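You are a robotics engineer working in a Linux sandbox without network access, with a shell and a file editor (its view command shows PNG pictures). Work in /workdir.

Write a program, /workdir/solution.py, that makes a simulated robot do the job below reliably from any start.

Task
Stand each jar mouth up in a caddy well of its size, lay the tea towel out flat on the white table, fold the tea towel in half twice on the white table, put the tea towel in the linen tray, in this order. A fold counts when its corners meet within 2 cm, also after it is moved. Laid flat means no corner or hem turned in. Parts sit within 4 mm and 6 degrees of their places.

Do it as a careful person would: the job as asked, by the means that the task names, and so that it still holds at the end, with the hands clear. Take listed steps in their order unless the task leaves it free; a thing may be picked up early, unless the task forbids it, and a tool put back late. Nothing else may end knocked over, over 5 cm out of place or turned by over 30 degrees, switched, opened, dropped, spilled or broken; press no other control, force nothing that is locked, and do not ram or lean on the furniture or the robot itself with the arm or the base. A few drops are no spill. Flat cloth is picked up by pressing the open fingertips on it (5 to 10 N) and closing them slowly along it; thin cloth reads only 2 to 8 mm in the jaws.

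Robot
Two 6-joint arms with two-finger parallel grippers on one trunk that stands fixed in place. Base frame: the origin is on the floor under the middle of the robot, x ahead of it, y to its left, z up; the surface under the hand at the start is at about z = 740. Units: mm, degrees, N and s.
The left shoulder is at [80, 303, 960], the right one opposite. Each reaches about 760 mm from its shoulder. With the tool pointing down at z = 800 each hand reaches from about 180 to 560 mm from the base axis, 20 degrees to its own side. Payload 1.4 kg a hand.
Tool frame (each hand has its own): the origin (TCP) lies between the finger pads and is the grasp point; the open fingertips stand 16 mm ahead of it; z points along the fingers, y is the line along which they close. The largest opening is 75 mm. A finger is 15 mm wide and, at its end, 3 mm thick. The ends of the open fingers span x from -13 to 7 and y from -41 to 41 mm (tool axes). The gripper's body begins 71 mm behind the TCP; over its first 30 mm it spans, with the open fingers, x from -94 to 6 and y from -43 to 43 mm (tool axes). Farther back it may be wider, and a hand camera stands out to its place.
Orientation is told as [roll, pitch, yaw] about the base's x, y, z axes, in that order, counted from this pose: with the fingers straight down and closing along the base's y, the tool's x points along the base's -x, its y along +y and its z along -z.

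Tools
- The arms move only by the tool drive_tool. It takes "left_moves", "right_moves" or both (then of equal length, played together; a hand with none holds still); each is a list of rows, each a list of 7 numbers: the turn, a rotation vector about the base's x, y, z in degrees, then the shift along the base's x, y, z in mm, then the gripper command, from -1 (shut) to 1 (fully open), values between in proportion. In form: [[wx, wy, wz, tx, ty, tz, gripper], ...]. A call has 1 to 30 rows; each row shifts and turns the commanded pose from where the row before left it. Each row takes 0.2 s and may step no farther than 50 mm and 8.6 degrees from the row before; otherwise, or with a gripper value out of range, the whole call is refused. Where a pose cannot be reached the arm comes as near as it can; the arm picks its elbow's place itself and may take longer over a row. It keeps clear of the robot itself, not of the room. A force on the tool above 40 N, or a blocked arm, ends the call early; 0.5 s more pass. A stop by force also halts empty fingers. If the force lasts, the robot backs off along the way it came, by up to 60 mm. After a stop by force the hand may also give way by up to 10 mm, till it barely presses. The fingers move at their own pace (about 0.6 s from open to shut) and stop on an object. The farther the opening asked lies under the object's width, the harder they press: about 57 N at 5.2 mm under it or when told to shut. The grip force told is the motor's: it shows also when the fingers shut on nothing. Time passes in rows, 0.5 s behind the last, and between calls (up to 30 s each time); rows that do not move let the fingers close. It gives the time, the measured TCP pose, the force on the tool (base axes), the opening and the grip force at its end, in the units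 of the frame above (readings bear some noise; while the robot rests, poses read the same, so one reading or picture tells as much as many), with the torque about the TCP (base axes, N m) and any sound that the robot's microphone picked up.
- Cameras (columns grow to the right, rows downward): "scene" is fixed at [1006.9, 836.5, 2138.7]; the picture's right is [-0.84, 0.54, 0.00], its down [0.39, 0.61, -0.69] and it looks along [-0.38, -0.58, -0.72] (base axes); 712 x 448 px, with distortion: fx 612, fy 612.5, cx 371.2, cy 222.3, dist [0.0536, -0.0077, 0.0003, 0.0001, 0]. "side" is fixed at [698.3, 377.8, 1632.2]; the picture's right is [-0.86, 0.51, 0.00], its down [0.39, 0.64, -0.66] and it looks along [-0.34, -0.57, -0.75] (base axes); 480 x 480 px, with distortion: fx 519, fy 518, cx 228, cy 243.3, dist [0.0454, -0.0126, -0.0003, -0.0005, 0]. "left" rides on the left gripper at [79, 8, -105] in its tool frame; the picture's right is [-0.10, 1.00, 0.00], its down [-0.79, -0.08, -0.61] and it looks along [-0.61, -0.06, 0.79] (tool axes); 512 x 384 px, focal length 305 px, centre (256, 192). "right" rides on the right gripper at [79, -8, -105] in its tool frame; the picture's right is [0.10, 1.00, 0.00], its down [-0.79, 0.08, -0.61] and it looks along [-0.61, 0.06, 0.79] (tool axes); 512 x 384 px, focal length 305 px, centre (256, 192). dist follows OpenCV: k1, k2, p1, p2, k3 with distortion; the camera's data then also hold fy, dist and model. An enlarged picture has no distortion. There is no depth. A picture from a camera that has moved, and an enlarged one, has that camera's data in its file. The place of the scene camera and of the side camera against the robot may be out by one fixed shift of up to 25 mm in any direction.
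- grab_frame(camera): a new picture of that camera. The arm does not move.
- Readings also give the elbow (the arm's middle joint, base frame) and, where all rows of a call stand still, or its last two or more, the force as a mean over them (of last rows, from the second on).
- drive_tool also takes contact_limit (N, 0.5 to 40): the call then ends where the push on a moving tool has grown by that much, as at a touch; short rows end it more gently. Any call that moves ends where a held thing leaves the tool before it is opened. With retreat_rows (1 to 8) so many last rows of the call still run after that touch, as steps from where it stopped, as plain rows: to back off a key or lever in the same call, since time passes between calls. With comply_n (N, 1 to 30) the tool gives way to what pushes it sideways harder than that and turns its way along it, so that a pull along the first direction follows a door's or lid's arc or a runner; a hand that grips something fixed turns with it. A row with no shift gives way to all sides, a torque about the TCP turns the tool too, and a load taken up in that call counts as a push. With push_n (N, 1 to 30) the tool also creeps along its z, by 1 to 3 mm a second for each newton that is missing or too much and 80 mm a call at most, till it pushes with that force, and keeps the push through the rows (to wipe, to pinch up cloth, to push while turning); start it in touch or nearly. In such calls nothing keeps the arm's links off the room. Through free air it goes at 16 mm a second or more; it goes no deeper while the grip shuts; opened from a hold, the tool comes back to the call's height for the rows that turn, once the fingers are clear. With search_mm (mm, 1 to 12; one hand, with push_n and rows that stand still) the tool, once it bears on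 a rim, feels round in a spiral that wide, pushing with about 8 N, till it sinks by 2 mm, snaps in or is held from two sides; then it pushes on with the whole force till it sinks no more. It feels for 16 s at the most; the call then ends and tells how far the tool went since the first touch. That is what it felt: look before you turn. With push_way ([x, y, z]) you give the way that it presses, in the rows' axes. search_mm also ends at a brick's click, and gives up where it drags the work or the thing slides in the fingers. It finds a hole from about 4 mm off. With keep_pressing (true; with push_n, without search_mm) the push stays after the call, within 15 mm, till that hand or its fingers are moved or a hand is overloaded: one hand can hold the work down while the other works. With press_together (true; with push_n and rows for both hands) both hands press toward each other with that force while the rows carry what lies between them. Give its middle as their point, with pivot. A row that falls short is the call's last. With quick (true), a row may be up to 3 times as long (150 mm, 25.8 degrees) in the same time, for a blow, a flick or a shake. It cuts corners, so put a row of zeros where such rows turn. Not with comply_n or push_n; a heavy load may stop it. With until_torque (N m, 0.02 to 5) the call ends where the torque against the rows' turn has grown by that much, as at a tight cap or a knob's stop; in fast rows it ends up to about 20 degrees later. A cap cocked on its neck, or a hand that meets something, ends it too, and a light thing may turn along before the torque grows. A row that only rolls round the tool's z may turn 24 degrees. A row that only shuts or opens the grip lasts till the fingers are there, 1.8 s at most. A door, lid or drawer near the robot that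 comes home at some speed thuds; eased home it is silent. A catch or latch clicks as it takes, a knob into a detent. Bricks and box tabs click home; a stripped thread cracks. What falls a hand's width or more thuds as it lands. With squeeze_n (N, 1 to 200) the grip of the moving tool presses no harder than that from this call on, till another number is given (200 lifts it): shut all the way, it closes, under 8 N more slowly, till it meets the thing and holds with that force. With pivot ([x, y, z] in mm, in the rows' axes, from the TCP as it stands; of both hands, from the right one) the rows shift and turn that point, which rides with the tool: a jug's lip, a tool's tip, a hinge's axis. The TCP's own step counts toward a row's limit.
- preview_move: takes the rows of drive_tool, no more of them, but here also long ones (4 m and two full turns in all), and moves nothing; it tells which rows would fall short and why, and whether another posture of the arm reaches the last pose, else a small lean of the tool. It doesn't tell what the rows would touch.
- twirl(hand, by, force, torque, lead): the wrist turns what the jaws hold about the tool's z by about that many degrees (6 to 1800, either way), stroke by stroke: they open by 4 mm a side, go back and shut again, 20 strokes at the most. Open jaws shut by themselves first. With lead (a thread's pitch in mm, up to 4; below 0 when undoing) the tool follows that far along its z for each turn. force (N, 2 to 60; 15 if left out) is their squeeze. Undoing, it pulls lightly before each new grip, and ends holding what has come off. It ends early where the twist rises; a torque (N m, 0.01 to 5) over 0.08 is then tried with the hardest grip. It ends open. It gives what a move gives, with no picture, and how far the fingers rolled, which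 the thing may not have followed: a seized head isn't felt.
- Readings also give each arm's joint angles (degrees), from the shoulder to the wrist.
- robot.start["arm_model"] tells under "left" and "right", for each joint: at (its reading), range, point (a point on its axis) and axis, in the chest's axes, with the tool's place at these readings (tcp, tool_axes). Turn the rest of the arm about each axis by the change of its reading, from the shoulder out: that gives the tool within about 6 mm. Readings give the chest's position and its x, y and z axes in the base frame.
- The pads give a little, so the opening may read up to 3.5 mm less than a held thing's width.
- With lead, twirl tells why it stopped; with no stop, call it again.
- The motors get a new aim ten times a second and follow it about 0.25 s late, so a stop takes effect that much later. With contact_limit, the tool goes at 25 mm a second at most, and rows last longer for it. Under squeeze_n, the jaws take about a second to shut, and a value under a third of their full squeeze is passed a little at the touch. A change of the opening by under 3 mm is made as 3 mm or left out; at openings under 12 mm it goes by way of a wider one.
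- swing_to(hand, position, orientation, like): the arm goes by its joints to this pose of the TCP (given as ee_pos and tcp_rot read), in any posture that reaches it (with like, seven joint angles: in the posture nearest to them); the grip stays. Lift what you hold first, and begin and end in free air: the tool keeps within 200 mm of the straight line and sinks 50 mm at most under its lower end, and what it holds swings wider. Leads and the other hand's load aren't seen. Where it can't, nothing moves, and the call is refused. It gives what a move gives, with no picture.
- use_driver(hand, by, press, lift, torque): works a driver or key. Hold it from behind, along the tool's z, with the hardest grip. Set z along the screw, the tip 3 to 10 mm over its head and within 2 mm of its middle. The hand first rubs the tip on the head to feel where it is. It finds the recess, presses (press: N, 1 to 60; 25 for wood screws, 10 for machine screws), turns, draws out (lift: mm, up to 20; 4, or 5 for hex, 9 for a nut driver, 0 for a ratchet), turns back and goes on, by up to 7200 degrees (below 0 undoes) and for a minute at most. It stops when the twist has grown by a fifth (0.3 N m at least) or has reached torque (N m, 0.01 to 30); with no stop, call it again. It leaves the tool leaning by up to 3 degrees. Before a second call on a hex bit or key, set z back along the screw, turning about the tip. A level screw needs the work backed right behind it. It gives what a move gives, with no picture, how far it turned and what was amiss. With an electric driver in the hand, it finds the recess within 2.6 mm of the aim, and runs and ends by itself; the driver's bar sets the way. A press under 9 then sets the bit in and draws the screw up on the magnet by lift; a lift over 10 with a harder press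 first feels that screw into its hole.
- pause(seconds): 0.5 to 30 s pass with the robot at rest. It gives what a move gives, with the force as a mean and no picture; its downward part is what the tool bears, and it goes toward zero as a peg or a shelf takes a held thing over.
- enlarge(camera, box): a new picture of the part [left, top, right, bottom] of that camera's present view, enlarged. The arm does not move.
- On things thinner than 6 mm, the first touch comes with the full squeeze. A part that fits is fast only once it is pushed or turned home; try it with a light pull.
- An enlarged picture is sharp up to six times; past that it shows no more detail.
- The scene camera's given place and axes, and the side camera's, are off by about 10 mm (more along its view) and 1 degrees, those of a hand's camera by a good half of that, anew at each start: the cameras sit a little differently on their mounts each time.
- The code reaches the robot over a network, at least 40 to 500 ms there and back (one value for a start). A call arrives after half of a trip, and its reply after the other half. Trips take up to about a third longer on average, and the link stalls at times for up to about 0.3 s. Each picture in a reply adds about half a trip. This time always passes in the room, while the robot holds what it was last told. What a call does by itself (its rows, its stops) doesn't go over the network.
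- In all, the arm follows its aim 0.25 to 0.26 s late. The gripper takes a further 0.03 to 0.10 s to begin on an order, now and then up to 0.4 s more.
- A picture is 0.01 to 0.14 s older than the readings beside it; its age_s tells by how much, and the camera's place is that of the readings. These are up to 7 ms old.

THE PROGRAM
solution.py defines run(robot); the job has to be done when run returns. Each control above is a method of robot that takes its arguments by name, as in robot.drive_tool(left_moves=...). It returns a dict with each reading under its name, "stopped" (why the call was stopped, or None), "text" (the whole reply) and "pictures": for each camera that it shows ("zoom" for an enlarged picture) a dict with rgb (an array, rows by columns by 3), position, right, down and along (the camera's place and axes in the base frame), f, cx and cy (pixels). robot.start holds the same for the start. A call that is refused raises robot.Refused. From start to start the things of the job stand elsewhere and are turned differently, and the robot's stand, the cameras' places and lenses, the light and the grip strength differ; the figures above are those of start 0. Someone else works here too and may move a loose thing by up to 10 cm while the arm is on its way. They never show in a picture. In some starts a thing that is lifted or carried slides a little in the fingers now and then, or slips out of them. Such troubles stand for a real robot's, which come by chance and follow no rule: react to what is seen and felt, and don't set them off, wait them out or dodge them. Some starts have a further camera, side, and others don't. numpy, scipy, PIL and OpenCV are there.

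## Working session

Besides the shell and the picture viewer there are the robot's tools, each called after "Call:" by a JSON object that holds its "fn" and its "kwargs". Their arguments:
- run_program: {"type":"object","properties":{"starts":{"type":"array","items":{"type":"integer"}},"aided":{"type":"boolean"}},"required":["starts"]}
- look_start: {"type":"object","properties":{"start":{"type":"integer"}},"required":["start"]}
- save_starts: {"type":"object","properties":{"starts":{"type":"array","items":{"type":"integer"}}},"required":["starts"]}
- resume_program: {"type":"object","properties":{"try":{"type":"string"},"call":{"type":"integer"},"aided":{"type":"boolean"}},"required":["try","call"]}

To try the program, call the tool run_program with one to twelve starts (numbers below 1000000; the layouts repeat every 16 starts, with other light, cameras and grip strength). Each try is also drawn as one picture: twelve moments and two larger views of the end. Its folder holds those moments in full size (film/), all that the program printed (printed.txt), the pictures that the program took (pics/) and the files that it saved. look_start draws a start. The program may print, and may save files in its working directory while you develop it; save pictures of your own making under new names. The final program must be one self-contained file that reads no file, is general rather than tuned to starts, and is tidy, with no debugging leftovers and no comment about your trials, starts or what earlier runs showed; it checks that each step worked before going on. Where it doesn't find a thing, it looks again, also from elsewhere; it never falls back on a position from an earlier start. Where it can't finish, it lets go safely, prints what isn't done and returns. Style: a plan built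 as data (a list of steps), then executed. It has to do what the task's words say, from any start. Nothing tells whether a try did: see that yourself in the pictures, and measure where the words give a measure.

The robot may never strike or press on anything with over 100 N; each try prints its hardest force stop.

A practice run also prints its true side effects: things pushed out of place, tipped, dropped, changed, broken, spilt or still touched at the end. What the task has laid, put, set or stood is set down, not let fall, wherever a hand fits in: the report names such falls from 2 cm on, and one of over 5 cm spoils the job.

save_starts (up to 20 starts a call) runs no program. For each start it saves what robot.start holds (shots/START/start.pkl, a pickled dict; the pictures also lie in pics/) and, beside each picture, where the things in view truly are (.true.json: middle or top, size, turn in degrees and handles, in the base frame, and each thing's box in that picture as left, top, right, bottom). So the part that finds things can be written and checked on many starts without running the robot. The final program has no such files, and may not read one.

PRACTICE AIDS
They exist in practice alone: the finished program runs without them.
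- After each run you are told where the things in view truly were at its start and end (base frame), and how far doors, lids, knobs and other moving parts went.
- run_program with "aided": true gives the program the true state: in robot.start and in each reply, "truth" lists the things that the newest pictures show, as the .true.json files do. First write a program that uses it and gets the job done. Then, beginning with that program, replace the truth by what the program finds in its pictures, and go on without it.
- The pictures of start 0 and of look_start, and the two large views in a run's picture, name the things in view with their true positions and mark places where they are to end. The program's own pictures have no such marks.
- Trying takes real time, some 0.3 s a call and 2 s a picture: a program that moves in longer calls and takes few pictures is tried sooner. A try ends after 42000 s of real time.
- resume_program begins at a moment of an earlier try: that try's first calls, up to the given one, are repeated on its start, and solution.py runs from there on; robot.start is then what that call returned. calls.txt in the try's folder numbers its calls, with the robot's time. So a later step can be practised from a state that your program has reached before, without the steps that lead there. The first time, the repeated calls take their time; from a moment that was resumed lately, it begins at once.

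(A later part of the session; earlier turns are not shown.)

View /workdir/runs/044_start1/film1.png

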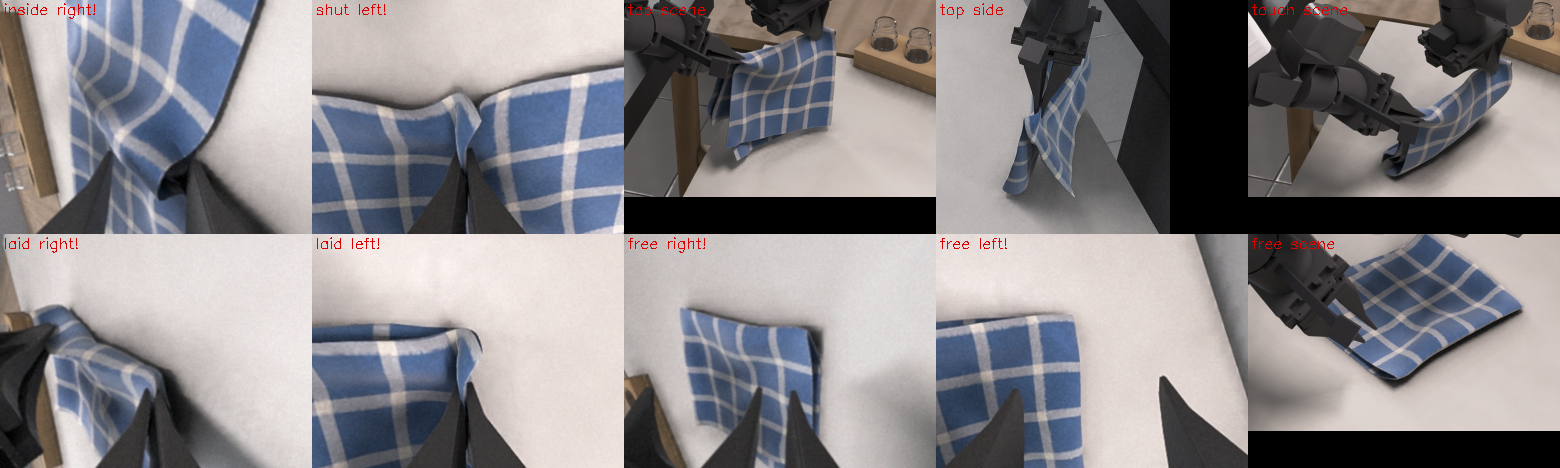

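```bash
cd /workdir; n=$(grep -n "^def hook_lays\|^HOOK\|^class Hook\|^def ruck\|^def hook_run\|^def slide_to\|^def eased\|^def experiment" runs/044_start1/solution.py); echo "$n"; a=$(grep -n "^def closeups" runs/044_start1/solution.py | cut -d: -f1); sed -n "$((a+5)),\$p" runs/044_start1/solution.py | cut -c1-330
```

```text
3037:HOOK=Pinch(40,35,12,1.5,14,cant=58*DEG); HOOK_Z=21.; INSET=20.
3039:def hook_lays(st,tw,open_side,roll_o=8,roll_c=8,kind=None):
3051:def ruck(st,arm,spot,outward):
3058:def hook_run(st,h,label='H2'):
3076:def slide_to(st,tw,open_side):
3079:def experiment(robot):
    film(st,None,[])
def arc_track(start,end,rise,drop):
    t=np.array([0,12,35,62,90,118,142,163,180])*DEG
    return start+np.outer((1-np.cos(t))/2,end-start)+np.outer(rise*np.sin(t)+drop*t/np.pi,UP)
def over(st,h,label,cam='scene'):
    say(label,'cost',round(h.cost,1),round(min(h.mutual_gap,999))); me=h.pulls[0].arm.name+'!'
    idle=[a for a in st.arms if a not in h.paths]
    if idle: st.park(*idle)
    go(st,h); mid=lambda k:np.mean([p.track[k] for p in h.pulls],0); box=surroundings([mid(0),at_height(mid(-1),TABLE_Z)],90,70)
    h.pinch(); tell(st,'closed',[(p.arm.tip-p.track[0]).round() for p in h.pulls]); film(st,surroundings(mid(0),100),[me,cam],label+' shut')
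    top=5*SUBSTEPS; h.advance(SUBSTEPS+2,top); tell(st,'top'); film(st,box,[me,cam],'top')
    h.advance(top,7*SUBSTEPS); film(st,box,[me,cam],'down')
    h.advance(7*SUBSTEPS,-2*SUBSTEPS-1); h.rig.settle({a:p[-2*SUBSTEPS-1] for a,p in h.paths.items()},within=2,tries=2); tell(st,'laid',[(p.arm.tip-p.track[-1]).round() for p in h.pulls]); film(st,box,[me,cam],'laid')
    h.release(); tell(st,'released'); film(st,box,[me,cam],'free')
def first_fold(st,roll=14,force=7):
    globals()['CREASE_ROLL']=roll; FIRST_FOLD_PINCH.force=force
    tw=see_towel(st,st.room.towel); c0=corners(st); h=best_haul(st,folds(st,tw,FIRST_FOLD_PINCH)); say(show_haul(h))
    go(st,h); h.pinch(); tell(st,'pinched',[(p.arm.tip-p.track[0]).round() for p in h.pulls]); h.carry(); h.release(); tell(st,'fold1')
    way=unit(at_height(sum(p.sweep for p in h.pulls),0.)); return [int(k) for k in np.argsort(c0@way)[:2]],way
def align(st,tops,way,short=4):
    c=corners(st); mid=c.mean(0); moves={}
    for k in tops: moves[st.arms[int(c[k,1]<mid[1])]]=(c[k]+25*way+25*unit(mid-c[k]),c[k^1]+short*way-c[k])
    drag(st,moves)
def cants(st): return [(a.name[0],round(a.pose[1][2,1]/DEG,1),(a.tip-[0,0,740]).round(1),a.force.round(),a.width,a.grip_force) for a in st.arms if a.tip[2]<770]
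def second_fold(st,way,shares,kind):
    c=corners(st); a,b=(c[0]+c[1])/2,(c[2]+c[3])/2; m=(a+b)/2; options=[]; u=left_of(unit(b-a)); u*=np.sign(u@way)
    for s in (1,-1):
        g=m+np.outer(shares[::s],u); options+=lays(st,g,[left_of(s*u)]*len(g),s*u,(190,155),kind)
    h=best_haul(st,options,5); say(show_haul(h)); return h
def show_run(st,h,label,cam='scene',pinch=None):
    mes=[p.arm.name+'!' for p in h.pulls]; mid=lambda k:np.mean([p.track[k] for p in h.pulls],0)
    idle=[a for a in st.arms if a not in h.paths]
    if idle: st.park(*idle)
    go(st,h); h.press(list(h.paths),h.kind.force); say('pressed',cants(st)); (pinch or h.gather)(list(h.paths)); tell(st,'closed',cants(st)); film(st,surroundings(mid(0),130),mes,label+' shut')
    top=(TOP+1)*SUBSTEPS; h.advance(SUBSTEPS+2,top); h.stretching and h.stretch(top,top+SUBSTEPS); tell(st,'top'); film(st,surroundings(at_height(mid(TOP),TABLE_Z),100,170),['scene','side'],'top')
    h.advance(top+SUBSTEPS,top+2*SUBSTEPS+2); tell(st,'touch'); film(st,surroundings(at_height(mid(TOP+2),TABLE_Z),120,120),['side'],'touch')
    h.advance(top+2*SUBSTEPS+2,-2*SUBSTEPS-1); h.rig.settle({a:p[-2*SUBSTEPS-1] for a,p in h.paths.items()},within=6,tries=1); tell(st,'laid'); end=surroundings(at_height(mid(-3),TABLE_Z),125)
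    h.release(); c=tell(st,'released'); film(st,end,mes+[cam],'free'); return c
def twist(st,mid,turn,shift=(0,0,0),force=6,opening=75):
    kind=Pinch(opening,0,12,8,0); k=np.linspace(0,1,5)
    h=best_haul(st,[(0,[Pull(a,mid+np.outer(k,shift),o+k*turn,10*UP)],kind) for a in st.arms for o in np.arange(4)*np.pi/4],8); say('twist',show_haul(h))
    a=h.pulls[0].arm; st.park(st.rig.other(a)); go(st,h); h.press([a],force); p=h.paths[a]
    st.rig.follow({a:p[SUBSTEPS:-2*SUBSTEPS]},.5,press=force,rest=2,sliding=True); tell(st,'twisted',cants(st))
    st.rig.follow({a:p[-2*SUBSTEPS:]},.4); film(st,surroundings(mid,220),['scene','side'],'twisted')
def quad(P):
    import types; P=at_height(np.array(P),TABLE_Z)
    return types.SimpleNamespace(corners=P if np.cross(P[1]-P[0],P[2]-P[1])[2]>0 else P[::-1])
def true_halved(st):
    c=corners(st); a,b=(c[0]+c[1])/2,(c[2]+c[3])/2; u=left_of(unit(b-a)); m=truth_map(st,SPY)(SPY.known['tea towel']['centre']); u*=np.sign(u@(m-a))
    return quad([a,b,b+190*u,a+190*u])
def fold1(st):
    globals()['CREASE_ROLL']=2.5; FIRST_FOLD_PINCH.force=7
    h=best_haul(st,folds(st,quad(corners(st)),FIRST_FOLD_PINCH)); say(show_haul(h))
    go(st,h); h.pinch(); tell(st,'pinched',[(p.arm.tip-p.track[0]).round() for p in h.pulls]); h.carry(); h.release(); tell(st,'fold1')
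def slide(st,tw):
    h=best_haul(st,slides(st,tw)); say('slide',show_haul(h)); h.approach=lambda t:go(st,h); h.run(None); tell(st,'slid',[(p.arm.tip-p.track[-1]).round() for p in h.pulls])
    film(st,surroundings(np.mean([p.track[-1] for p in h.pulls],0),220),['scene'],'slid')
HOOK=Pinch(40,35,12,1.5,14,cant=58*DEG); HOOK_Z=21.; INSET=20.
RUCK=Pinch(72,0,12,2.0,0,force=8,loop=36)
def hook_lays(st,tw,open_side,roll_o=8,roll_c=8,kind=None):
    """tw.corners; open_side unit vector"""
    kind=kind or SECOND_FOLD_PINCH; sides=side_lengths(tw.corners); out=[]
    for side in np.argsort(sides)[:2]:
        a,b,c,d=np.roll(tw.corners,-side,axis=0); s,e=(a+d)/2,(b+c)/2; along=unit(e-s); o=int(along@open_side>0); lf=left_of(along)
        grips=np.array([s+(18,INSET)[o]*along,e-(INSET,18)[o]*along])+roll_c*lf
        for cost,pulls,k,stretch in lays(st,grips,[lf]*2,along,(sides[side],sides[side-1]/2),kind,sides[side]-18-INSET+22,o):
            p=pulls[o]; line=at_height(p.track-pulls[1-o].track,0.); way=unit(at_height(pulls[0].sweep+pulls[1].sweep,0.))
            sg=np.sign(line[-1]@left_of(way)); p.kind=replace(HOOK,lead=sg*HOOK.lead,cant=sg*HOOK.cant); p.outward=np.unwrap(bearing(sg*line)); p.sweep=45*unit(line[-1])+8*UP
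            p.track[:2]+=(roll_o-roll_c)*lf; p.track[:2,2]=TABLE_Z+HOOK_Z+np.array([0,8]); p.track[-2:,2]+=HOOK.drop-kind.drop; p.track[2:]+=np.outer([20,25,27,27,25,18,10,2,0],UP)+np.outer([0,0,0,0,3,12,17,20,20],way)
            out.append((cost,[p,pulls[1-o]],k,stretch))
    return out
def ruck(st,arm,spot,outward):
    h=Haul(st,[Pull(arm,np.array([spot,spot]),np.full(2,outward+np.pi/2),10*UP)],RUCK); say('ruck',show_haul(h)); st.park(st.rig.other(arm)); go(st,h)
    h.press([arm],RUCK.force); tell(st,'pressed',(arm.tip-spot).round(1))
    with suppress(Slip): st.rig.send({arm:np.tile(arm.aim,(6,1))},np.append(np.linspace(RUCK.opening,RUCK.loop,5),RUCK.loop))
    at=arm.tip; tell(st,'rucked',(at-spot).round(1))
    st.rig.follow({arm:arm.shift_tip(np.tile(arm.joints,(3,1)),np.outer([15,40,HOVER],UP))},speed=.4); tell(st,'left')
    return at_height(at-spot,0.)
def hook_run(st,h,label='H2'):
    rig=st.rig; po,pc=h.pulls; O,C=po.arm,pc.arm; mid=lambda k:np.mean([p.track[k] for p in h.pulls],0); both=[O.name+'!',C.name+'!']
    miss=ruck(st,O,at_height(po.track[0],TABLE_Z),po.outward[0])
    O.opening=HOOK.opening; st.travel(O,h.paths[O][0],rest=1); C.opening=h.kind.opening; st.travel(C,h.paths[C][0],rest=1)
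    spot=h.shifted(O,SUBSTEPS,miss); inside=O.shift_tip(spot,-po.kind.lead*heading(po.outward[0]))
    rig.follow({O:straight(O,O.joints,spot)},speed=.4,rest=2); rig.settle({O:spot},within=1.5,tries=3); say('outside',(O.tip-O.tip_at(spot)).round(1),'camera',int(O.pose[1][:,0]@pc.sweep>0))
    rig.follow({O:straight(O,O.joints,inside)},speed=.2,rest=2); tell(st,'inside',(O.tip-O.tip_at(inside)).round(1),O.force.round()); film(st,None,both[:1],'inside')
    rig.set_jaws({O:0.}); tell(st,'hooked')
    for n in range(3):
        h.press([C],h.kind.force+2*n); h.gather([C]); tell(st,'closed',(C.tip-pc.track[0]).round(1)); film(st,None,[C.name+'!'],'shut')
        if C.width>1.4: break
        rig.follow({C:[h.shifted(C,SUBSTEPS,NEAR*UP)]},speed=.3); rig.set_jaws({C:h.kind.opening})
    top=(TOP+1)*SUBSTEPS; h.advance(2*SUBSTEPS,top); h.stretch(top,top+SUBSTEPS); tell(st,'top'); film(st,surroundings(at_height(mid(TOP),TABLE_Z),100,170),['scene','side'],'top')
    last=-2*SUBSTEPS-1; h.advance(top+SUBSTEPS,top+3*SUBSTEPS); tell(st,'touch'); film(st,surroundings(at_height(mid(TOP+2),TABLE_Z),120,120),['scene'],'touch'); h.advance(top+3*SUBSTEPS,last); rig.settle({a:p[last] for a,p in h.paths.items()},within=5,tries=1); tell(st,'laid',[(a.tip-a.tip_at(p[last])).round() for a,p in h.path
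    rig.set_jaws({O:14.}); rig.follow({O:h.paths[O][-2*SUBSTEPS:]},speed=.3); tell(st,'unhooked')
    rig.set_jaws({C:h.kind.opening}); rig.follow({C:h.paths[C][-2*SUBSTEPS:]},speed=.4); c=tell(st,'released')
    way=unit(at_height(pc.track[-1]-pc.track[-3],0.)); say('way/side',((c-c.mean(0))@np.array([way,left_of(way)]).T).round().tolist()); film(st,surroundings(at_height(mid(-2),TABLE_Z),125),both+['scene'],'free')
    return way
def slide_to(st,tw,open_side):
    h=best_haul(st,slides(st,tw,open_side)); say('slide',show_haul(h)); h.approach=lambda t:go(st,h); h.run(None); tell(st,'slid')
    p,q=h.pulls; return heading(bearing(open_side)+wrap(bearing(p.track[-1]-q.track[-1])-bearing(p.track[0]-q.track[0])))
def experiment(robot):
    st=restore(robot,'/workdir/runs/026_start1/t325.pk'); L,R=st.arms
    f=FIRST_FOLD_PINCH; f.opening,f.drop=42,13
    fold1(st); side=slide_to(st,true_halved(st),heading(np.pi)); say('open side',bearing(side)/DEG%360)
    k=SECOND_FOLD_PINCH; k.force,k.drag,k.opening,k.drop,k.loop,k.easing=8,140,72,10,36,10
    h=best_haul(st,hook_lays(st,true_halved(st),side)); say(show_haul(h),[(p.arm.chain(h.paths[p.arm][[6,-13]])[3][...,2]).round(2) for p in h.pulls])
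    hook_run(st,h)
```

```bash
cd /workdir; cat src/45_room.py src/50_station.py
```

```text
# ---------------------------------------------------------------------------------------- the room

SAFE_RADIUS, SAFE_HEIGHT = 490.0, TABLE_Z + 105


class Room:
    """What is known to stand around the robot."""

    def __init__(self):
        self.table = self.tray = self.caddy = self.jars = None
        self.towel = np.zeros((0, 2))

    @property
    def free_wells(self):
        return [well for well in range(len(WELL_PLACES)) if all(jar.well != well for jar in self.jars)]

    def move_caddy(self, place):
        self.caddy.place[:] = place
        for jar in self.jars:
            if jar.well is not None:
                jar.foot = well_foot(self.caddy, jar.well)

    def from_towel(self, points):
        """Level distance from points to the towel, as it was last seen."""
        return KDTree(self.towel).query(points[..., :2])[0]

    def open_table(self, points):
        """How far the bare table reaches round points on it."""
        return np.min([self.free_space(points), self.tray.outside(points), -self.table.outside(points)], axis=0)

    def before_wall(self, points):
        """How far points lie short of the wall, which runs along the table's far edge."""
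        away = self.table.axes[:, 1] * np.sign(self.table.axes[:, 1] @ self.table.middle)
        return TABLE_HALF[1] - (points - self.table.middle) @ away

    def free_space(self, points, ignore=()):
        """Distance from points to the nearest thing, the table's top aside."""
        height = points[..., 2]
        beside = abs(points[..., :2] - TRUNK_MIDDLE) - TRUNK_HALF
        gaps = [outside_prism(outside_prism(beside[..., 0], beside[..., 1]),
                              np.maximum(height - TRUNK_TOP, TRUNK_BOTTOM - height)),
                norm(points[..., :2] - MAST_PLACE) - MAST_RADIUS - 30]
        if self.table:
            gaps.append(self.before_wall(points))
        if self.caddy and self.caddy not in ignore:
            gaps.append(outside_prism(self.caddy.outside(points), height - CADDY_TOP))
        if self.tray:
            gaps.append(outside_prism(abs(self.tray.outside(points) + 2) - 2, height - TRAY_TOP))
        if self.jars is None:
            gaps.append(height - SAFE_HEIGHT)
        for jar in self.jars or ():
            if jar not in ignore:
                gaps.append(jar.distance(points))
        return np.min(gaps, axis=0)

    def clearance(self, arm, joints, opening=FULL_OPENING, ignore=(), lift=0.0):
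        """Distance from an arm to the nearest thing.

        The fingertips may touch the table, and count as higher by `lift` against all else.
        """
        centres, radii = arm.balls(joints, opening)
        over_table = centres[..., 2] - TABLE_Z + np.where(radii < 6, 25, 0)
        gaps = np.minimum(self.free_space(centres + np.outer(radii < 9, lift * UP), ignore), over_table)
        if not self.table:
            gaps = np.minimum(gaps, SAFE_RADIUS - norm((centres - arm.base)[..., :2]))
        return np.minimum((gaps - radii).min(axis=-1), arm.own_gap(centres, radii))


def gap_between(arm, joints, other, other_joints, openings=(FULL_OPENING, FULL_OPENING)):
    """Distance between the two arms, as they are or, if that is less, as the robot reads them."""
    return np.minimum(*(ball_gap(*arm.balls(joints - share * arm.offset, openings[0]),
                                 *other.balls(other_joints - share * other.offset, openings[1])) for share in (0, 1)))


def ball_gap(mine, my_radii, theirs, their_radii):
    squares = ((mine ** 2).sum(-1)[..., :, None] + (theirs ** 2).sum(-1)[..., None, :]
               - 2 * mine @ np.swapaxes(theirs, -1, -2))
    return (np.sqrt(np.maximum(squares, 0)) - my_radii[:, None] - their_radii).min(axis=(-1, -2))


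# -------------------------------------------------------------------------- getting about, looking

FOLDED = np.array([0, -35, 115, 75, 0, 0]) * DEG


class Station:
    """The robot at its table: safe travel, pictures and the calibration."""

    def __init__(self, robot):
        self.rig, self.random = Rig(robot), np.random.default_rng(0)
        self.arms = self.rig.arms
        hands = {arm.name: arm for arm in self.arms}
        self.cameras = {name: Camera(name, picture, hands.get(name))
                        for name, picture in robot.start["pictures"].items()}
        self.forget()

    def forget(self):
        """Drops all that has been learnt of the room and the cameras."""
        self.room = Room()
        self.fixed = [camera for camera in self.cameras.values() if not camera.arm]
        self.calibration = Calibration(self.arms, self.cameras.values())

    def clearance(self, arm, joints, opening=FULL_OPENING, ignore=()):
        """Distance from an arm to the room and to the other arm as it stands."""
        other = self.rig.other(arm)
        return np.minimum(self.room.clearance(arm, joints, opening, ignore),
                          gap_between(arm, joints, other, other.joints, (opening, other.width)) - 5)

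    def route(self, arm, goal, ignore=()):
        """A joint path to the goal that keeps clear, by way of raised postures if need be."""
        start, opening = arm.joints, max(arm.opening, arm.width)
        ends = self.clearance(arm, np.array([start, goal]), opening, ignore)

        def detours(q):
            position, tool = arm.forward(q)
            poses = [position + 50 * UP, position + 110 * UP, position - 70 * tool[:, 2] + 40 * UP]
            postures = [q] + [arm.inverse(p, tool) for p in poses]
            postures += [q + np.array([swivel * arm.side, -lift, 0, 0, 0, 0]) * DEG
                         for swivel, lift in ((0, 15), (0, 30), (10, 3), (25, 0), (25, 20), (-25, 10))]
            postures += [np.append(q[0] + swivel * arm.side * DEG, FOLDED[1:]) for swivel in (0, 35)]
            return [p for p in postures if p is q or arm.slack(p) > 0]

        def length(vias):
            return abs(np.diff([start, *vias, goal], axis=0)).max(axis=1).sum()

        narrow = None
        for vias in sorted(itertools.product(detours(start), detours(goal)), key=length):
            legs = zip((start, *vias), (*vias, goal))
            path = np.vstack([np.linspace(a, b, int(abs(b - a).max() / (2.5 * DEG)) + 2) for a, b in legs])
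            way = np.concatenate([[0], np.cumsum(norm(np.diff(arm.forward(path)[0], axis=0)))])
            needed = np.minimum(22, np.minimum(ends[0] + 0.1 * way, ends[1] + 0.1 * (way[-1] - way)) - 3)
            gaps = self.clearance(arm, path, opening, ignore)
            if (gaps > needed).all():
                return path
            if narrow is None and (gaps > np.minimum(needed - 3, 10)).all():
                narrow = path
        if narrow is None:
            raise Trouble(f"the {arm.name} arm has no clear way")
        return narrow

    def travel(self, arm, goal, ignore=(), speed=1.0, rest=1):
        if abs(goal - arm.joints).max() > 1.5 * DEG:
            self.rig.follow({arm: self.route(arm, goal, ignore)}, speed, rest=rest)

    def visit(self, arm, postures):
        """Travels to the first of some postures to which there is a clear way; returns its number."""
        for number, posture in enumerate(postures[:6]):
            try:
                path = self.route(arm, posture)
            except Trouble:
                continue
            if abs(posture - arm.joints).max() > 1.5 * DEG:
                self.rig.follow({arm: path}, rest=2)
            return number
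        raise Trouble(f"the {arm.name} arm has no clear way")

    def park(self, *arms, showing=np.zeros((0, 3))):
        """Folds arms away, each where it hides least of some points from the fixed cameras."""
        waiting = list(arms or self.arms)
        for number, arm in enumerate(waiting):
            postures = FOLDED + np.outer([55, 90, 125, 20], [arm.side * DEG, 0, 0, 0, 0, 0])
            centres, radii = arm.balls(postures, arm.width)
            cost = 0.03 * abs(postures - arm.joints).max(axis=1) + [0, 0.03, 0.06, 0.06]
            for camera in self.fixed if len(showing) else ():
                eye = camera.pose()[0]
                beside = norm(np.cross(centres[:, :, None] - eye, unit(showing - eye)))
                cost += (beside < radii[:, None] + 15).any(axis=1).mean(axis=1)
            try:
                self.visit(arm, postures[np.argsort(cost + 9 * (self.clearance(arm, postures) < 25))])
            except Trouble:
                if number:
                    raise
                waiting += [self.rig.other(arm), arm]

    def let_go(self, *arms):
        """Opens hands and lifts those that are low off whatever is under them."""
        for arm in arms or self.arms:
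            if arm.opening < FULL_OPENING:
                self.rig.set_jaws({arm: min(max(arm.width + 18, 45), FULL_OPENING)})
            position, tool = arm.pose
            path = arm.inverse(np.linspace(position, at_height(position, SAFE_HEIGHT + 45), 12), tool)
            path = path[np.minimum.accumulate(arm.slack(path)) > min(arm.slack(arm.joints), 0) - 2 * DEG]
            if position[2] < SAFE_HEIGHT + 35:
                self.rig.follow({arm: path}, speed=0.4)
            arm.opening = FULL_OPENING

    def look(self, camera, around=None):
        """A new view; with points `around`, enlarged to what holds them, or None if they are out of sight."""
        if around is not None:
            pixels = camera.pixels(around, camera.pose())
            low, high = (np.clip(edge, 0, camera.size).astype(int) for edge in (pixels.min(0), pixels.max(0)))
            if (high - low).min() < 12:
                return None
            if (camera.size / (high - low)).min() > 1.3:
                reply = self.rig.call("enlarge", camera=camera.name, box=[*low.tolist(), *high.tolist()])
                return View(camera, reply["pictures"]["zoom"], self.arms)
        return View(camera, self.rig.call("grab_frame", camera=camera.name)["pictures"][camera.name], self.arms)

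    def watch(self, around):
        """Views of some points from the fixed cameras."""
        return [view for view in (self.look(camera, around) for camera in self.fixed) if view]

    def viewpoints(self, arm, points, weights=1.0, margin=15):
        """Clear postures that show much of some points, and how steeply they show each (0: not at all)."""
        camera = self.cameras[arm.name]
        joints = self.random.uniform([-1.1, -0.9, 0.7, 0, -0.6, -1.75], [1.1, 1.2, 2.6, 1.45, 0.6, 1.75], (12000, 6))
        joints[:, 0] += bearing(points.mean(axis=0) - arm.base)
        joints = joints[arm.slack(joints) > 0]
        eyes, axes = arm.camera(joints)
        seen = camera.clear_of_fingers(points, (eyes, axes), margin)
        best = np.argsort(-(seen * weights).sum(axis=1), kind="stable")[:500]
        best = best[self.clearance(arm, joints[best]) > 28]
        sight = unit(eyes[best, None] - points)
        steepness = seen[best] * sight[..., 2]
        for z in (TRUNK_BOTTOM, TRUNK_TOP):
            crossing = points + sight * (z - points[:, 2:]) / np.maximum(sight[..., 2:], 1e-3)
            steepness *= (abs(crossing[..., :2] - TRUNK_MIDDLE) > TRUNK_HALF).any(axis=-1) | (eyes[best, 2:] < z)
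        return joints[best], steepness

    def overlook(self, arms, points, enlarged=False):
        """Views, one for each arm listed, that together show as much of some points as can be."""
        views, times_seen = [], np.zeros(len(points))
        for arm in arms:
            weights = 1 / (1 + 3 * times_seen) ** 2
            joints, steepness = self.viewpoints(arm, points, weights)
            if not steepness.any():
                continue
            gain = np.sqrt(steepness) @ weights * (1 - 0.03 * abs(joints - arm.joints).max(axis=1))
            order = np.argsort(-gain)
            times_seen += steepness[order[self.visit(arm, joints[order])]]
            views.append(self.look(self.cameras[arm.name], surroundings(points, 30) if enlarged else None))
        return [view for view in views if view]


def surroundings(points, margin, rise=0.0):
    """The corners of boxes around points, for choosing what to enlarge."""
    steps = np.array(list(itertools.product((-margin, margin), (-margin, margin), (0, rise))))
    return (np.reshape(points, (-1, 1, 3)) + steps).reshape(-1, 3)
```

```bash
cd /workdir; grep -n "    def gather" -A26 runs/044_start1/solution.py | cut -c1-200; grep -n "^SECOND_FOLD_PINCH\|^def lays" -A1 runs/044_start1/solution.py | cut -c1-220;  grep -n "^def lays" -A32 runs/044_start1/solution.py | grep -n "hook\|hang" | cut -c1-240; grep -n "def show_haul" -A4 dev/tw.py
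```

```text
2356:    def gather(self, arms):
2357-        """Closes pressed fingers slowly along the cloth, then eases them off the table and shuts them on the loop."""
2358-        rig, kind, aims = self.rig, self.kind, {}
2359-        openings = np.linspace(kind.opening, kind.loop, 5)
2360-        for pull in self.pulls:
2361-            arm, line = pull.arm, at_height(pull.arm.pose[1][:, 1], 0.0)
2362-            inward = arm.shift_tip(arm.joints, -kind.lead * line * (line @ heading(pull.outward[0]))) - arm.joints
2363-            aims[arm] = arm.aim + np.outer(np.minimum(1.5 - 1.2 * openings / kind.opening, 1), inward)
2364-        with suppress(Slip):
2365-            rig.send({arm: aims[arm] for arm in arms}, openings)
2366-        with suppress(Slip):
2367-            if kind.easing:
2368-                goals = {arm: arm.shift_tip(arm.joints, kind.easing * UP) for arm in arms}
2369-                rig.follow({arm: [(arm.joints + goal) / 2] for arm, goal in goals.items()})
2370-                rig.settle(goals, within=3, tries=3)
2371-        for _ in range(3):
2372-            with suppress(Slip):
2373-                rig.set_jaws(dict.fromkeys(arms, 0.0))
2374-                break
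2375-        with suppress(Slip):
2376-            rig.follow({arm: [arm.shift_tip(arm.joints, 10 * UP)] for arm in arms}, rest=2)
2377-
2378-    def pinch(self):
2379-        """Takes up the cloth, trying again and harder where the fingers catch too little."""
2380-        rig, arms, kind = self.rig, list(self.paths), self.kind
2381-        for attempt in range(4):
2382-            self.press(arms, kind.force + 1.5 * attempt)
2233:SECOND_FOLD_PINCH = Pinch(opening=56, lead=0, strictness=12, within=2.5, drop=15, drag=140, force=12, bulk=3)
2234-RESTING_TOUCH = Pinch(opening=14, lead=0, strictness=0.1, within=15, drop=0, force=2)
--
2544:def lays(station, grips, outwards, along, size, kind, span=None, hook=None):
2545-    """Ways to pinch the towel at some points, lift it and lay it on the table with the held line leading.
1:2544:def lays(station, grips, outwards, along, size, kind, span=None, hook=None):
9:2552-    hang = np.hypot(size[1], size[0] / 2 * (len(grips) == 1)) - (18 if is_fold else GRIP_INWARD)
14:2557-        stops = np.array([front, -front, front - hang - kind.drag])
16:2559-        cost = working_cost(room, arms, [placed([(x, y) for x in stops]) for y in sides], hook).sum(axis=-1)
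27:2570-            track = laying_track(grips.mean(axis=0), middle + (front - 18) * way, way, hang, kind)
29:2572-            options.append((working_cost(room, arms, grips, hook) + placing + crossing, pulls, kind, bool(span)))
15:def show_haul(h):
16-    return 'c%.1f gap%.0f '%(h.cost,min(h.mutual_gap,999))+' '.join('%s %s>%s'%(p.arm.name[0],p.track[0,:2].astype(int),p.track[-1,:2].astype(int)) for p in h.pulls)
17-def trace_see(robot,st):
18-    def seen(tw,*a,**k):
19-        c=towel_truth(st,robot); tw.tag='t%03d'%robot.n; draw_towel(st,tw,tw.tag+'.png',c); q=tw.corners; st.last_towel=tw
```

```bash
cd /workdir; cat > /tmp/e.py <<'E'
import sys; sys.path.insert(0,'/workdir/dev'); from ed import *
sub('72_towel_haul.py',
('''    `leans`, if any, are the angles by which the fingers should point left of their line at each point.
''',''),
('''    leans: np.ndarray = None
''',''),
('''        leans, costs = np.zeros(len(tips)) if pull.leans is None else np.pad(pull.leans, (1, 2), mode="edge"), []
''','''        costs = []
'''),
('''            if pull.leans is not None:
                posture += 3 * ((lean - leans[index] * np.cos(flip)) ** 2 + twist ** 2 + cant ** 2)
''','''            if kind.cant > 0.5:
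                posture += 8 * lean ** 2 * (1 if at_rest else 0.3) + 50 * (np.cos(flip) * getattr(pull, "flip", 0) < 0)
'''))
E
python3 /tmp/e.py; cp dev/kit5.py dev/old/kit5_z.py; cat > dev/kit5.py <<'E'
def hands(st): return [(a.name[0],(a.tip-[0,0,740]).round(),round(float(abs(np.arcsin(a.pose[1][2,1]))/DEG)),round(float(np.arcsin(a.pose[1][2,0])/DEG)),round(a.force[2]),a.width,round(a.grip_force)) for a in st.arms]
def tell(st,label,*a): say(label,*a,*state(st)[:2]); return towel_truth(st,SPY)
HOOK=Pinch(opening=46,lead=0,strictness=12,within=1.5,drop=14,cant=58*DEG)
LOOP=Pinch(opening=72,lead=0,strictness=12,within=2.5,drop=10,drag=140,force=8)
PEEL=Pinch(opening=64,lead=32,strictness=6,within=3,drop=20,force=6,bulk=1,cant=3.2*DEG)
class Hooked(Haul):
    def steer(h,pull):
        k=h.kind; h.kind=getattr(pull,'kind',k)
        try: return super().steer(pull)
        finally: h.kind=k
def hook_lays(st,corners,open_side,roll_o=8,roll_c=8,inset=42,z=27,kind=LOOP):
    sides=side_lengths(corners); out=[]
    for side in np.argsort(sides)[:2]:
        a,b,c,d=np.roll(corners,-side,axis=0); s,e=(a+d)/2,(b+c)/2; along=unit(e-s); o=int(along@open_side>0); lf=left_of(along)
        grips=np.array([s+(18,inset)[o]*along,e-(inset,18)[o]*along])+roll_c*lf
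        for cost,pulls,k,stretch in lays(st,grips,[lf]*2,along,(sides[side],sides[side-1]/2),kind,sides[side]-18-inset+22):
            p=pulls[o]; line=at_height(p.track-pulls[1-o].track,0.); way=unit(at_height(pulls[0].sweep+pulls[1].sweep,0.))
            p.kind=HOOK; p.outward=np.unwrap(bearing(line)); p.flip=-np.sign(left_of(line[-1])@way); p.sweep=45*unit(line[-1])+8*UP
            p.track[:2]+=(roll_o-roll_c)*lf; p.track[:2,2]=TABLE_Z+z+np.array([0,8]); p.track[-2:,2]+=HOOK.drop-kind.drop; p.track[2:]+=np.outer([20,25,27,27,25,18,10,2,0],UP)+np.outer([0,0,0,0,3,12,17,20,20],way)
            out.append((cost,[p,pulls[1-o]],k,stretch))
    return out
def loop_gather(h,arm,loop=36,easing=10):
    rig=h.rig
    with suppress(Slip): rig.send({arm:np.tile(arm.aim,(5,1))},np.linspace(h.kind.opening,loop,5))
    with suppress(Slip):
        goal=arm.shift_tip(arm.joints,easing*UP); rig.follow({arm:[(arm.joints+goal)/2]}); rig.settle({arm:goal},within=3,tries=3)
    for _ in range(3):
        with suppress(Slip): rig.set_jaws({arm:0.}); break
    with suppress(Slip): rig.follow({arm:[arm.shift_tip(arm.joints,10*UP)]},rest=2)
def peel_plan(st,h,corner,inward,along,entry=65,lift=45):
    """along: from the corner toward the middle"""
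    po,pc=h.pulls; O,C=po.arm,pc.arm; grip=corner+52*inward+15*along
    track=grip+np.outer([0,12,lift,lift,20],UP)-np.outer([0,4,22,22,16],inward)
    g=Haul(st,[Pull(C,track,np.full(len(track),bearing(-inward)),-10*along+12*UP)],PEEL)
    back=(corner+entry*along-po.track[0])@along*along
    stops=np.array([back-65*inward+30*UP,back-60*inward+4*UP,back+8*inward+4*UP,back*.6+5*inward+2*UP,0*UP])
    path=O.shift_tip(np.tile(h.paths[O][SUBSTEPS],(len(stops),1)),stops)
    gap=gap_between(O,path,C,g.paths[C][3*SUBSTEPS],(HOOK.opening,20)).round() if g.cost<1e3 else None
    return g,path,(round(g.cost,1),(O.slack(path)/DEG).round(),st.room.clearance(O,path,HOOK.opening).round(),gap)
E
cat > dev/t48.py <<'E'
import sys,pickle,numpy as np; sys.path.insert(0,'/workdir/dev'); import sol; from sol import *
sys.modules['__main__'].__dict__.update({k:v for k,v in sol.__dict__.items() if isinstance(v,type)})
np.set_printoptions(precision=1,suppress=True,linewidth=200)
exec(open('/workdir/dev/kit5.py').read())
st,known=pickle.load(open('/workdir/runs/026_start1/t325.pk','rb'))
def show(h):
    for a,p in h.paths.items():
        if p is None: continue
        T=a.forward(p[SUBSTEPS:-SUBSTEPS:SUBSTEPS])[1]
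        print('   ',a.name[0],'lean',np.rint(np.arcsin(T[:,2,0])/DEG).astype(int),'cant',np.rint(np.arcsin(T[:,2,1])/DEG).astype(int),'yaw',np.rint(bearing(T[:,:,2])/DEG).astype(int))
if __name__=='__main__':
  for x0,y0,ang in [(455,5,0),(480,70,-35)]:
    R=turn_about(2,ang*DEG); q=at_height(np.array([x0,y0])+np.array([[-157,95],[-157,-95],[157,-95],[157,95]])@R[:2,:2].T,740.)
    for o in sorted(hook_lays(st,q,-R[:,1]),key=lambda o:o[0])[:8]:
      h=Hooked(st,*o[1:]); print(x0,ang,round(o[0],1),round(h.cost,1),round(min(h.mutual_gap,999)) if h.cost<1e3 else '',[(p.arm.name[0],p.track[0,:2].round(),p.track[TOP,:2].round(),p.track[-1,:2].round()) for p in h.pulls],h.pulls[0].flip)
      if h.cost<1e3:
        show(h)
        for k,s in((1,1),(2,-1)): print('      peel',peel_plan(st,h,q[k],R[:,1],s*R[:,0])[2])
E
python3 build.py x_r.py; python3 dev/t48.py
```

```text
3310 lines
455 0 75.4 19.0 42 [('r', array([447., -72.]), array([272.,  68.]), array([ 498., -136.])), ('l', array([447.,  58.]), array([356., 167.]), array([580.,  -7.]))] -1.0
    r lean [0 5 5 0 0 0 0 0 0 7 7 0] cant [-58 -58 -58 -58 -43 -43 -43 -43 -43 -43 -43 -43] yaw [60 48 50 63 50 50 50 50 50 36 36 35]
    l lean [-10 -20 -20 -10 -10   0   0   0   0   0   0   0] cant [ 0  0  0  0  0  0  0  0 15 15 30 30] yaw [ -90  -90 -103 -117 -130  -74  -75  -77  -40  -40  -40  -40]
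      peel (np.float64(0.7), array([-4., -2.,  5.,  6.,  2.]), array([ -2., -36., -21.,   6.,  19.]), array([ 35.,  41.,  -8., -12., -16.]))
      peel (np.float64(7.9), array([-2., -2., -1., -0.,  2.]), array([ -0., -22.,  18.,  21.,  19.]), array([ 54.,  57., -22.,  -9.,   5.]))
455 0 75.4 1118.1  [('r', array([447., -72.]), array([ 355., -159.]), array([595.,  28.])), ('l', array([447.,  58.]), array([271., -60.]), array([482., 131.]))] -1.0
455 0 77.4 17.5 42 [('r', array([447., -72.]), array([271., 128.]), array([497., -76.])), ('l', array([447.,  58.]), array([355., 227.]), array([579.,  53.]))] -1.0
    r lean [0 5 5 0 0 0 0 0 0 0 0 7] cant [-58 -58 -58 -58 -43 -43 -43 -43 -43 -43 -43 -43] yaw [60 48 50 63 50 50 50 50 50 50 50 36]
    l lean [-10 -20 -20 -20 -20 -10   0   0   0   0   0   0] cant [ 0  0  0  0  0  0  0  0  0 15 15 15] yaw [ -90  -90 -103 -117 -115 -115  -64  -69  -72  -40  -40  -40]
      peel (np.float64(0.7), array([-4., -2.,  5.,  6.,  2.]), array([ -2., -36., -21.,   6.,  19.]), array([ 35.,  41.,  -8., -12., -16.]))
      peel (np.float64(7.9), array([-2., -2., -1., -0.,  2.]), array([ -0., -22.,  18.,  21.,  19.]), array([ 54.,  57., -22.,  -9.,   5.]))
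455 0 78.1 1087.3  [('r', array([447., -72.]), array([ 356., -219.]), array([595., -32.])), ('l', array([447.,  58.]), array([ 272., -120.]), array([482.,  71.]))] -1.0
455 0 81.1 19.0 32 [('r', array([447., -72.]), array([252.,  63.]), array([ 439., -177.])), ('l', array([447.,  58.]), array([352., 147.]), array([543., -64.]))] -1.0
    r lean [0 5 0 0 0 0 0 0 0 0 0 9] cant [-58 -58 -58 -43 -43 -43 -28 -28 -43 -43 -43 -28] yaw [60 48 58 57 40 40 40 40 40 40 40 19]
    l lean [-10 -20 -20 -20 -10   0   0   0   0   0  10   9] cant [ 0  0  0  0  0  0 15 15 15 15 15 30] yaw [ -90  -90 -107 -123 -140  -77  -50  -50  -50  -50  -16  -31]
      peel (np.float64(0.7), array([-4., -2.,  5.,  6.,  2.]), array([ -2., -36., -21.,   6.,  19.]), array([ 35.,  41.,  -8., -12., -16.]))
      peel (np.float64(7.9), array([-2., -2., -1., -0.,  2.]), array([ -0., -22.,  18.,  21.,  19.]), array([ 54.,  57., -22.,  -9.,   5.]))
455 0 89.6 6.2 48 [('r', array([463., -72.]), array([ 553., -140.]), array([313.,  47.])), ('l', array([463.,  58.]), array([637., -41.]), array([426., 150.]))] 1.0
    r lean [ 0  0  0  0  0  0  0  0  0  9  9 19] cant [58 58 58 58 58 58 58 58 43 28 28 13] yaw [ 90  90  77  63  50  50  50  50  50  71  71 108]
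    l lean [-10 -10 -10  -9  -7  -7  -7  -9 -10 -10 -10   0] cant [ 0  0 15 30 45 45 45 30 15  0  0  0] yaw [ -90  -90  -48  -46  -54  -54  -54  -59  -74 -130 -130  -71]
      peel (np.float64(0.7), array([23., 23., 26., 25., 24.]), array([37., 16., 23., 21., 19.]), array([34., 42., -4.,  1., 32.]))
      peel (np.float64(7.9), array([ 2.,  3., 12., 24., 24.]), array([37., 16., 23., 21., 19.]), array([47., 49., -4., 10., 11.]))
455 0 91.1 11.0 53 [('r', array([463., -72.]), array([638.,  47.]), array([ 412., -157.])), ('l', array([463.,  58.]), array([555., 147.]), array([330., -27.]))] 1.0
    r lean [  0   0  -5 -10  -8  -8 -11 -15 -14  -7   0   0] cant [58 58 58 58 73 73 73 58 43 43 43 28] yaw [ 90  90  92  78  69  69  74  81 102 116 130 130]
    l lean [-10 -10 -10 -20 -20 -20 -20 -10 -10 -10 -10 -10] cant [0 0 0 0 0 0 0 0 0 0 0 0] yaw [-90 -90 -77 -63 -50 -50 -50 -50 -50 -50 -50 -50]
      peel (np.float64(0.7), array([23., 23., 26., 25., 24.]), array([37., 16., 23., 21., 19.]), array([34., 42., -4.,  1., 32.]))
      peel (np.float64(7.9), array([ 2.,  3., 12., 24., 24.]), array([37., 16., 23., 21., 19.]), array([47., 49., -4., 10., 11.]))
455 0 92.1 7.8 51 [('r', array([463., -72.]), array([ 517., -100.]), array([313., 126.])), ('l', array([463.,  58.]), array([617., -16.]), array([443., 208.]))] 1.0
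    r lean [ 0  0  0  0  0  0  0  0  0  9  9 19] cant [58 58 58 58 58 58 58 58 43 28 28 13] yaw [90 90 73 57 40 40 40 40 40 61 61 98]
    l lean [20 30 19  9  0  0  0  0 10 10 10 10] cant [  0   0 -15 -30 -45 -45 -45 -30 -15   0   0   0] yaw [ -90  -90  -71  -53  -50  -50  -50  -50  -84 -140 -140 -140]
      peel (np.float64(0.7), array([23., 23., 26., 25., 24.]), array([37., 16., 23., 21., 19.]), array([34., 42., -4.,  1., 32.]))
      peel (np.float64(7.9), array([ 2.,  3., 12., 24., 24.]), array([37., 16., 23., 21., 19.]), array([47., 49., -4., 10., 11.]))
480 -35 80.3 5.6 39 [('r', array([429.,  12.]), array([272.,  68.]), array([ 498., -136.])), ('l', array([504., 118.]), array([356., 167.]), array([580.,  -7.]))] -1.0
    r lean [0 0 0 0 0 0 0 0 0 7 7 0] cant [-58 -43 -43 -43 -43 -43 -43 -43 -43 -43 -43 -43] yaw [55 55 53 52 50 50 50 50 50 36 36 35]
    l lean [10 10 10 10 10 10 10 10 10  0  0  0] cant [  0   0   0   0   0   0   0 -15 -15 -15 -30 -30] yaw [-125 -125 -127 -128 -130 -130 -130  -74  -74  -40  -40  -40]
      peel (np.float64(0.3), array([ 8., 11., 24., 21., 16.]), array([-17., -35., -17.,   1.,  19.]), array([39., 47., -3.,  4., 14.]))
      peel (np.float64(1.6), array([ 3.,  3.,  7., 11., 16.]), array([49., 23., 23., 21., 19.]), array([33., 44., -2.,  6.,  0.]))
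480 -35 82.3 3.5 48 [('r', array([429.,  12.]), array([271., 128.]), array([497., -76.])), ('l', array([504., 118.]), array([355., 227.]), array([579.,  53.]))] -1.0
    r lean [0 0 0 0 0 0 0 0 0 0 0 7] cant [-58 -43 -43 -43 -43 -43 -43 -43 -43 -43 -43 -43] yaw [55 55 53 52 50 50 50 50 50 50 50 36]
    l lean [10 10 10 10 10 10 10 10 10  0  0  0] cant [  0   0   0   0   0   0   0 -15 -15 -15 -15 -30] yaw [-125 -125 -127 -128 -130 -130 -130  -74  -74  -40  -40  -40]
      peel (np.float64(0.3), array([ 8., 11., 24., 21., 16.]), array([-17., -35., -17.,   1.,  19.]), array([39., 47., -3.,  4., 14.]))
      peel (np.float64(1.6), array([ 3.,  3.,  7., 11., 16.]), array([49., 23., 23., 21., 19.]), array([33., 44., -2.,  6.,  0.]))
480 -35 82.9 1101.9  [('r', array([429.,  12.]), array([ 355., -159.]), array([595.,  28.])), ('l', array([504., 118.]), array([271., -60.]), array([482., 131.]))] -1.0
480 -35 85.6 1072.1  [('r', array([429.,  12.]), array([ 356., -219.]), array([595., -32.])), ('l', array([504., 118.]), array([ 272., -120.]), array([482.,  71.]))] -1.0
480 -35 85.7 6.0 32 [('r', array([429.,  12.]), array([252.,  63.]), array([ 439., -177.])), ('l', array([504., 118.]), array([352., 147.]), array([543., -64.]))] -1.0
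    r lean [0 0 0 0 0 0 0 0 0 0 0 9] cant [-58 -43 -43 -43 -43 -43 -28 -28 -43 -43 -43 -28] yaw [55 55 50 45 40 40 40 40 40 40 40 19]
    l lean [-10 -10 -10 -10 -10   0   0   0   0   0  10   9] cant [ 0  0  0  0  0  0 15 15 15 15 15 30] yaw [-125 -125 -130 -135 -140  -77  -50  -50  -50  -50  -16  -31]
      peel (np.float64(0.3), array([ 8., 11., 24., 21., 16.]), array([-17., -35., -17.,   1.,  19.]), array([39., 47., -3.,  4., 14.]))
      peel (np.float64(1.6), array([ 3.,  3.,  7., 11., 16.]), array([49., 23., 23., 21., 19.]), array([33., 44., -2.,  6.,  0.]))
480 -35 94.9 6.1 39 [('r', array([442.,   2.]), array([ 553., -140.]), array([313.,  47.])), ('l', array([517., 109.]), array([637., -41.]), array([426., 150.]))] 1.0
    r lean [ 0  0  0  0  0  0  0  0  0  9  9 19] cant [58 58 58 58 58 58 58 58 43 28 28 13] yaw [ 55  55  53  52  50  50  50  50  50  71  71 108]
    l lean [ 0  0  0  0  0  0  0  0 10 10 10 10] cant [  0   0 -15 -30 -45 -45 -45 -30 -15   0   0   0] yaw [  26   26  -37  -38  -40  -40  -40  -40  -74 -130 -130 -130]
      peel (np.float64(0.3), array([12., 14., 29., 32., 38.]), array([-21., -18.,  21.,  21.,  19.]), array([39., 48.,  4., 11., 53.]))
      peel (np.float64(1.6), array([39., 41., 48., 45., 38.]), array([41., 23., 23., 21., 19.]), array([33., 42., -3., -0.,  4.]))
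480 -35 97.1 6.3 39 [('r', array([442.,   2.]), array([ 517., -100.]), array([313., 126.])), ('l', array([517., 109.]), array([617., -16.]), array([443., 208.]))] 1.0
    r lean [ 0  0  0  0  0  0  0  0  0  9  9 19] cant [58 58 58 58 58 58 58 58 43 28 28 13] yaw [55 55 50 45 40 40 40 40 40 61 61 98]
    l lean [ 0  0  0  0  0  0  0  0 10 10 10 10] cant [  0   0 -15 -30 -45 -45 -45 -30 -15   0   0   0] yaw [  26   26  -40  -45  -50  -50  -50  -50  -84 -140 -140 -140]
      peel (np.float64(0.3), array([12., 14., 29., 32., 38.]), array([-21., -18.,  21.,  21.,  19.]), array([39., 48.,  4., 11., 53.]))
      peel (np.float64(1.6), array([39., 41., 48., 45., 38.]), array([41., 23., 23., 21., 19.]), array([33., 42., -3., -0.,  4.]))
480 -35 97.4 7.5 48 [('r', array([442.,   2.]), array([ 534., -200.]), array([294., -13.])), ('l', array([517., 109.]), array([ 618., -101.]), array([407.,  90.]))] 1.0
    r lean [ 0  0  0  0  0  0  0  0  0 10 10 20] cant [58 58 58 58 58 58 58 43 28 13 13 -2] yaw [ 55  55  53  52  50  50  50  50  50  88  88 145]
    l lean [-10 -10 -10  -9  -7  -7  -7  -9 -10 -20 -20 -10] cant [ 0  0 15 30 45 45 45 30 15  0  0  0] yaw [-125 -125  -71  -58  -54  -54  -54  -59  -74 -130 -130 -130]
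      peel (np.float64(0.3), array([12., 14., 29., 32., 38.]), array([-21., -18.,  21.,  21.,  19.]), array([39., 48.,  4., 11., 53.]))
      peel (np.float64(1.6), array([39., 41., 48., 45., 38.]), array([41., 23., 23., 21., 19.]), array([33., 42., -3., -0.,  4.]))
```

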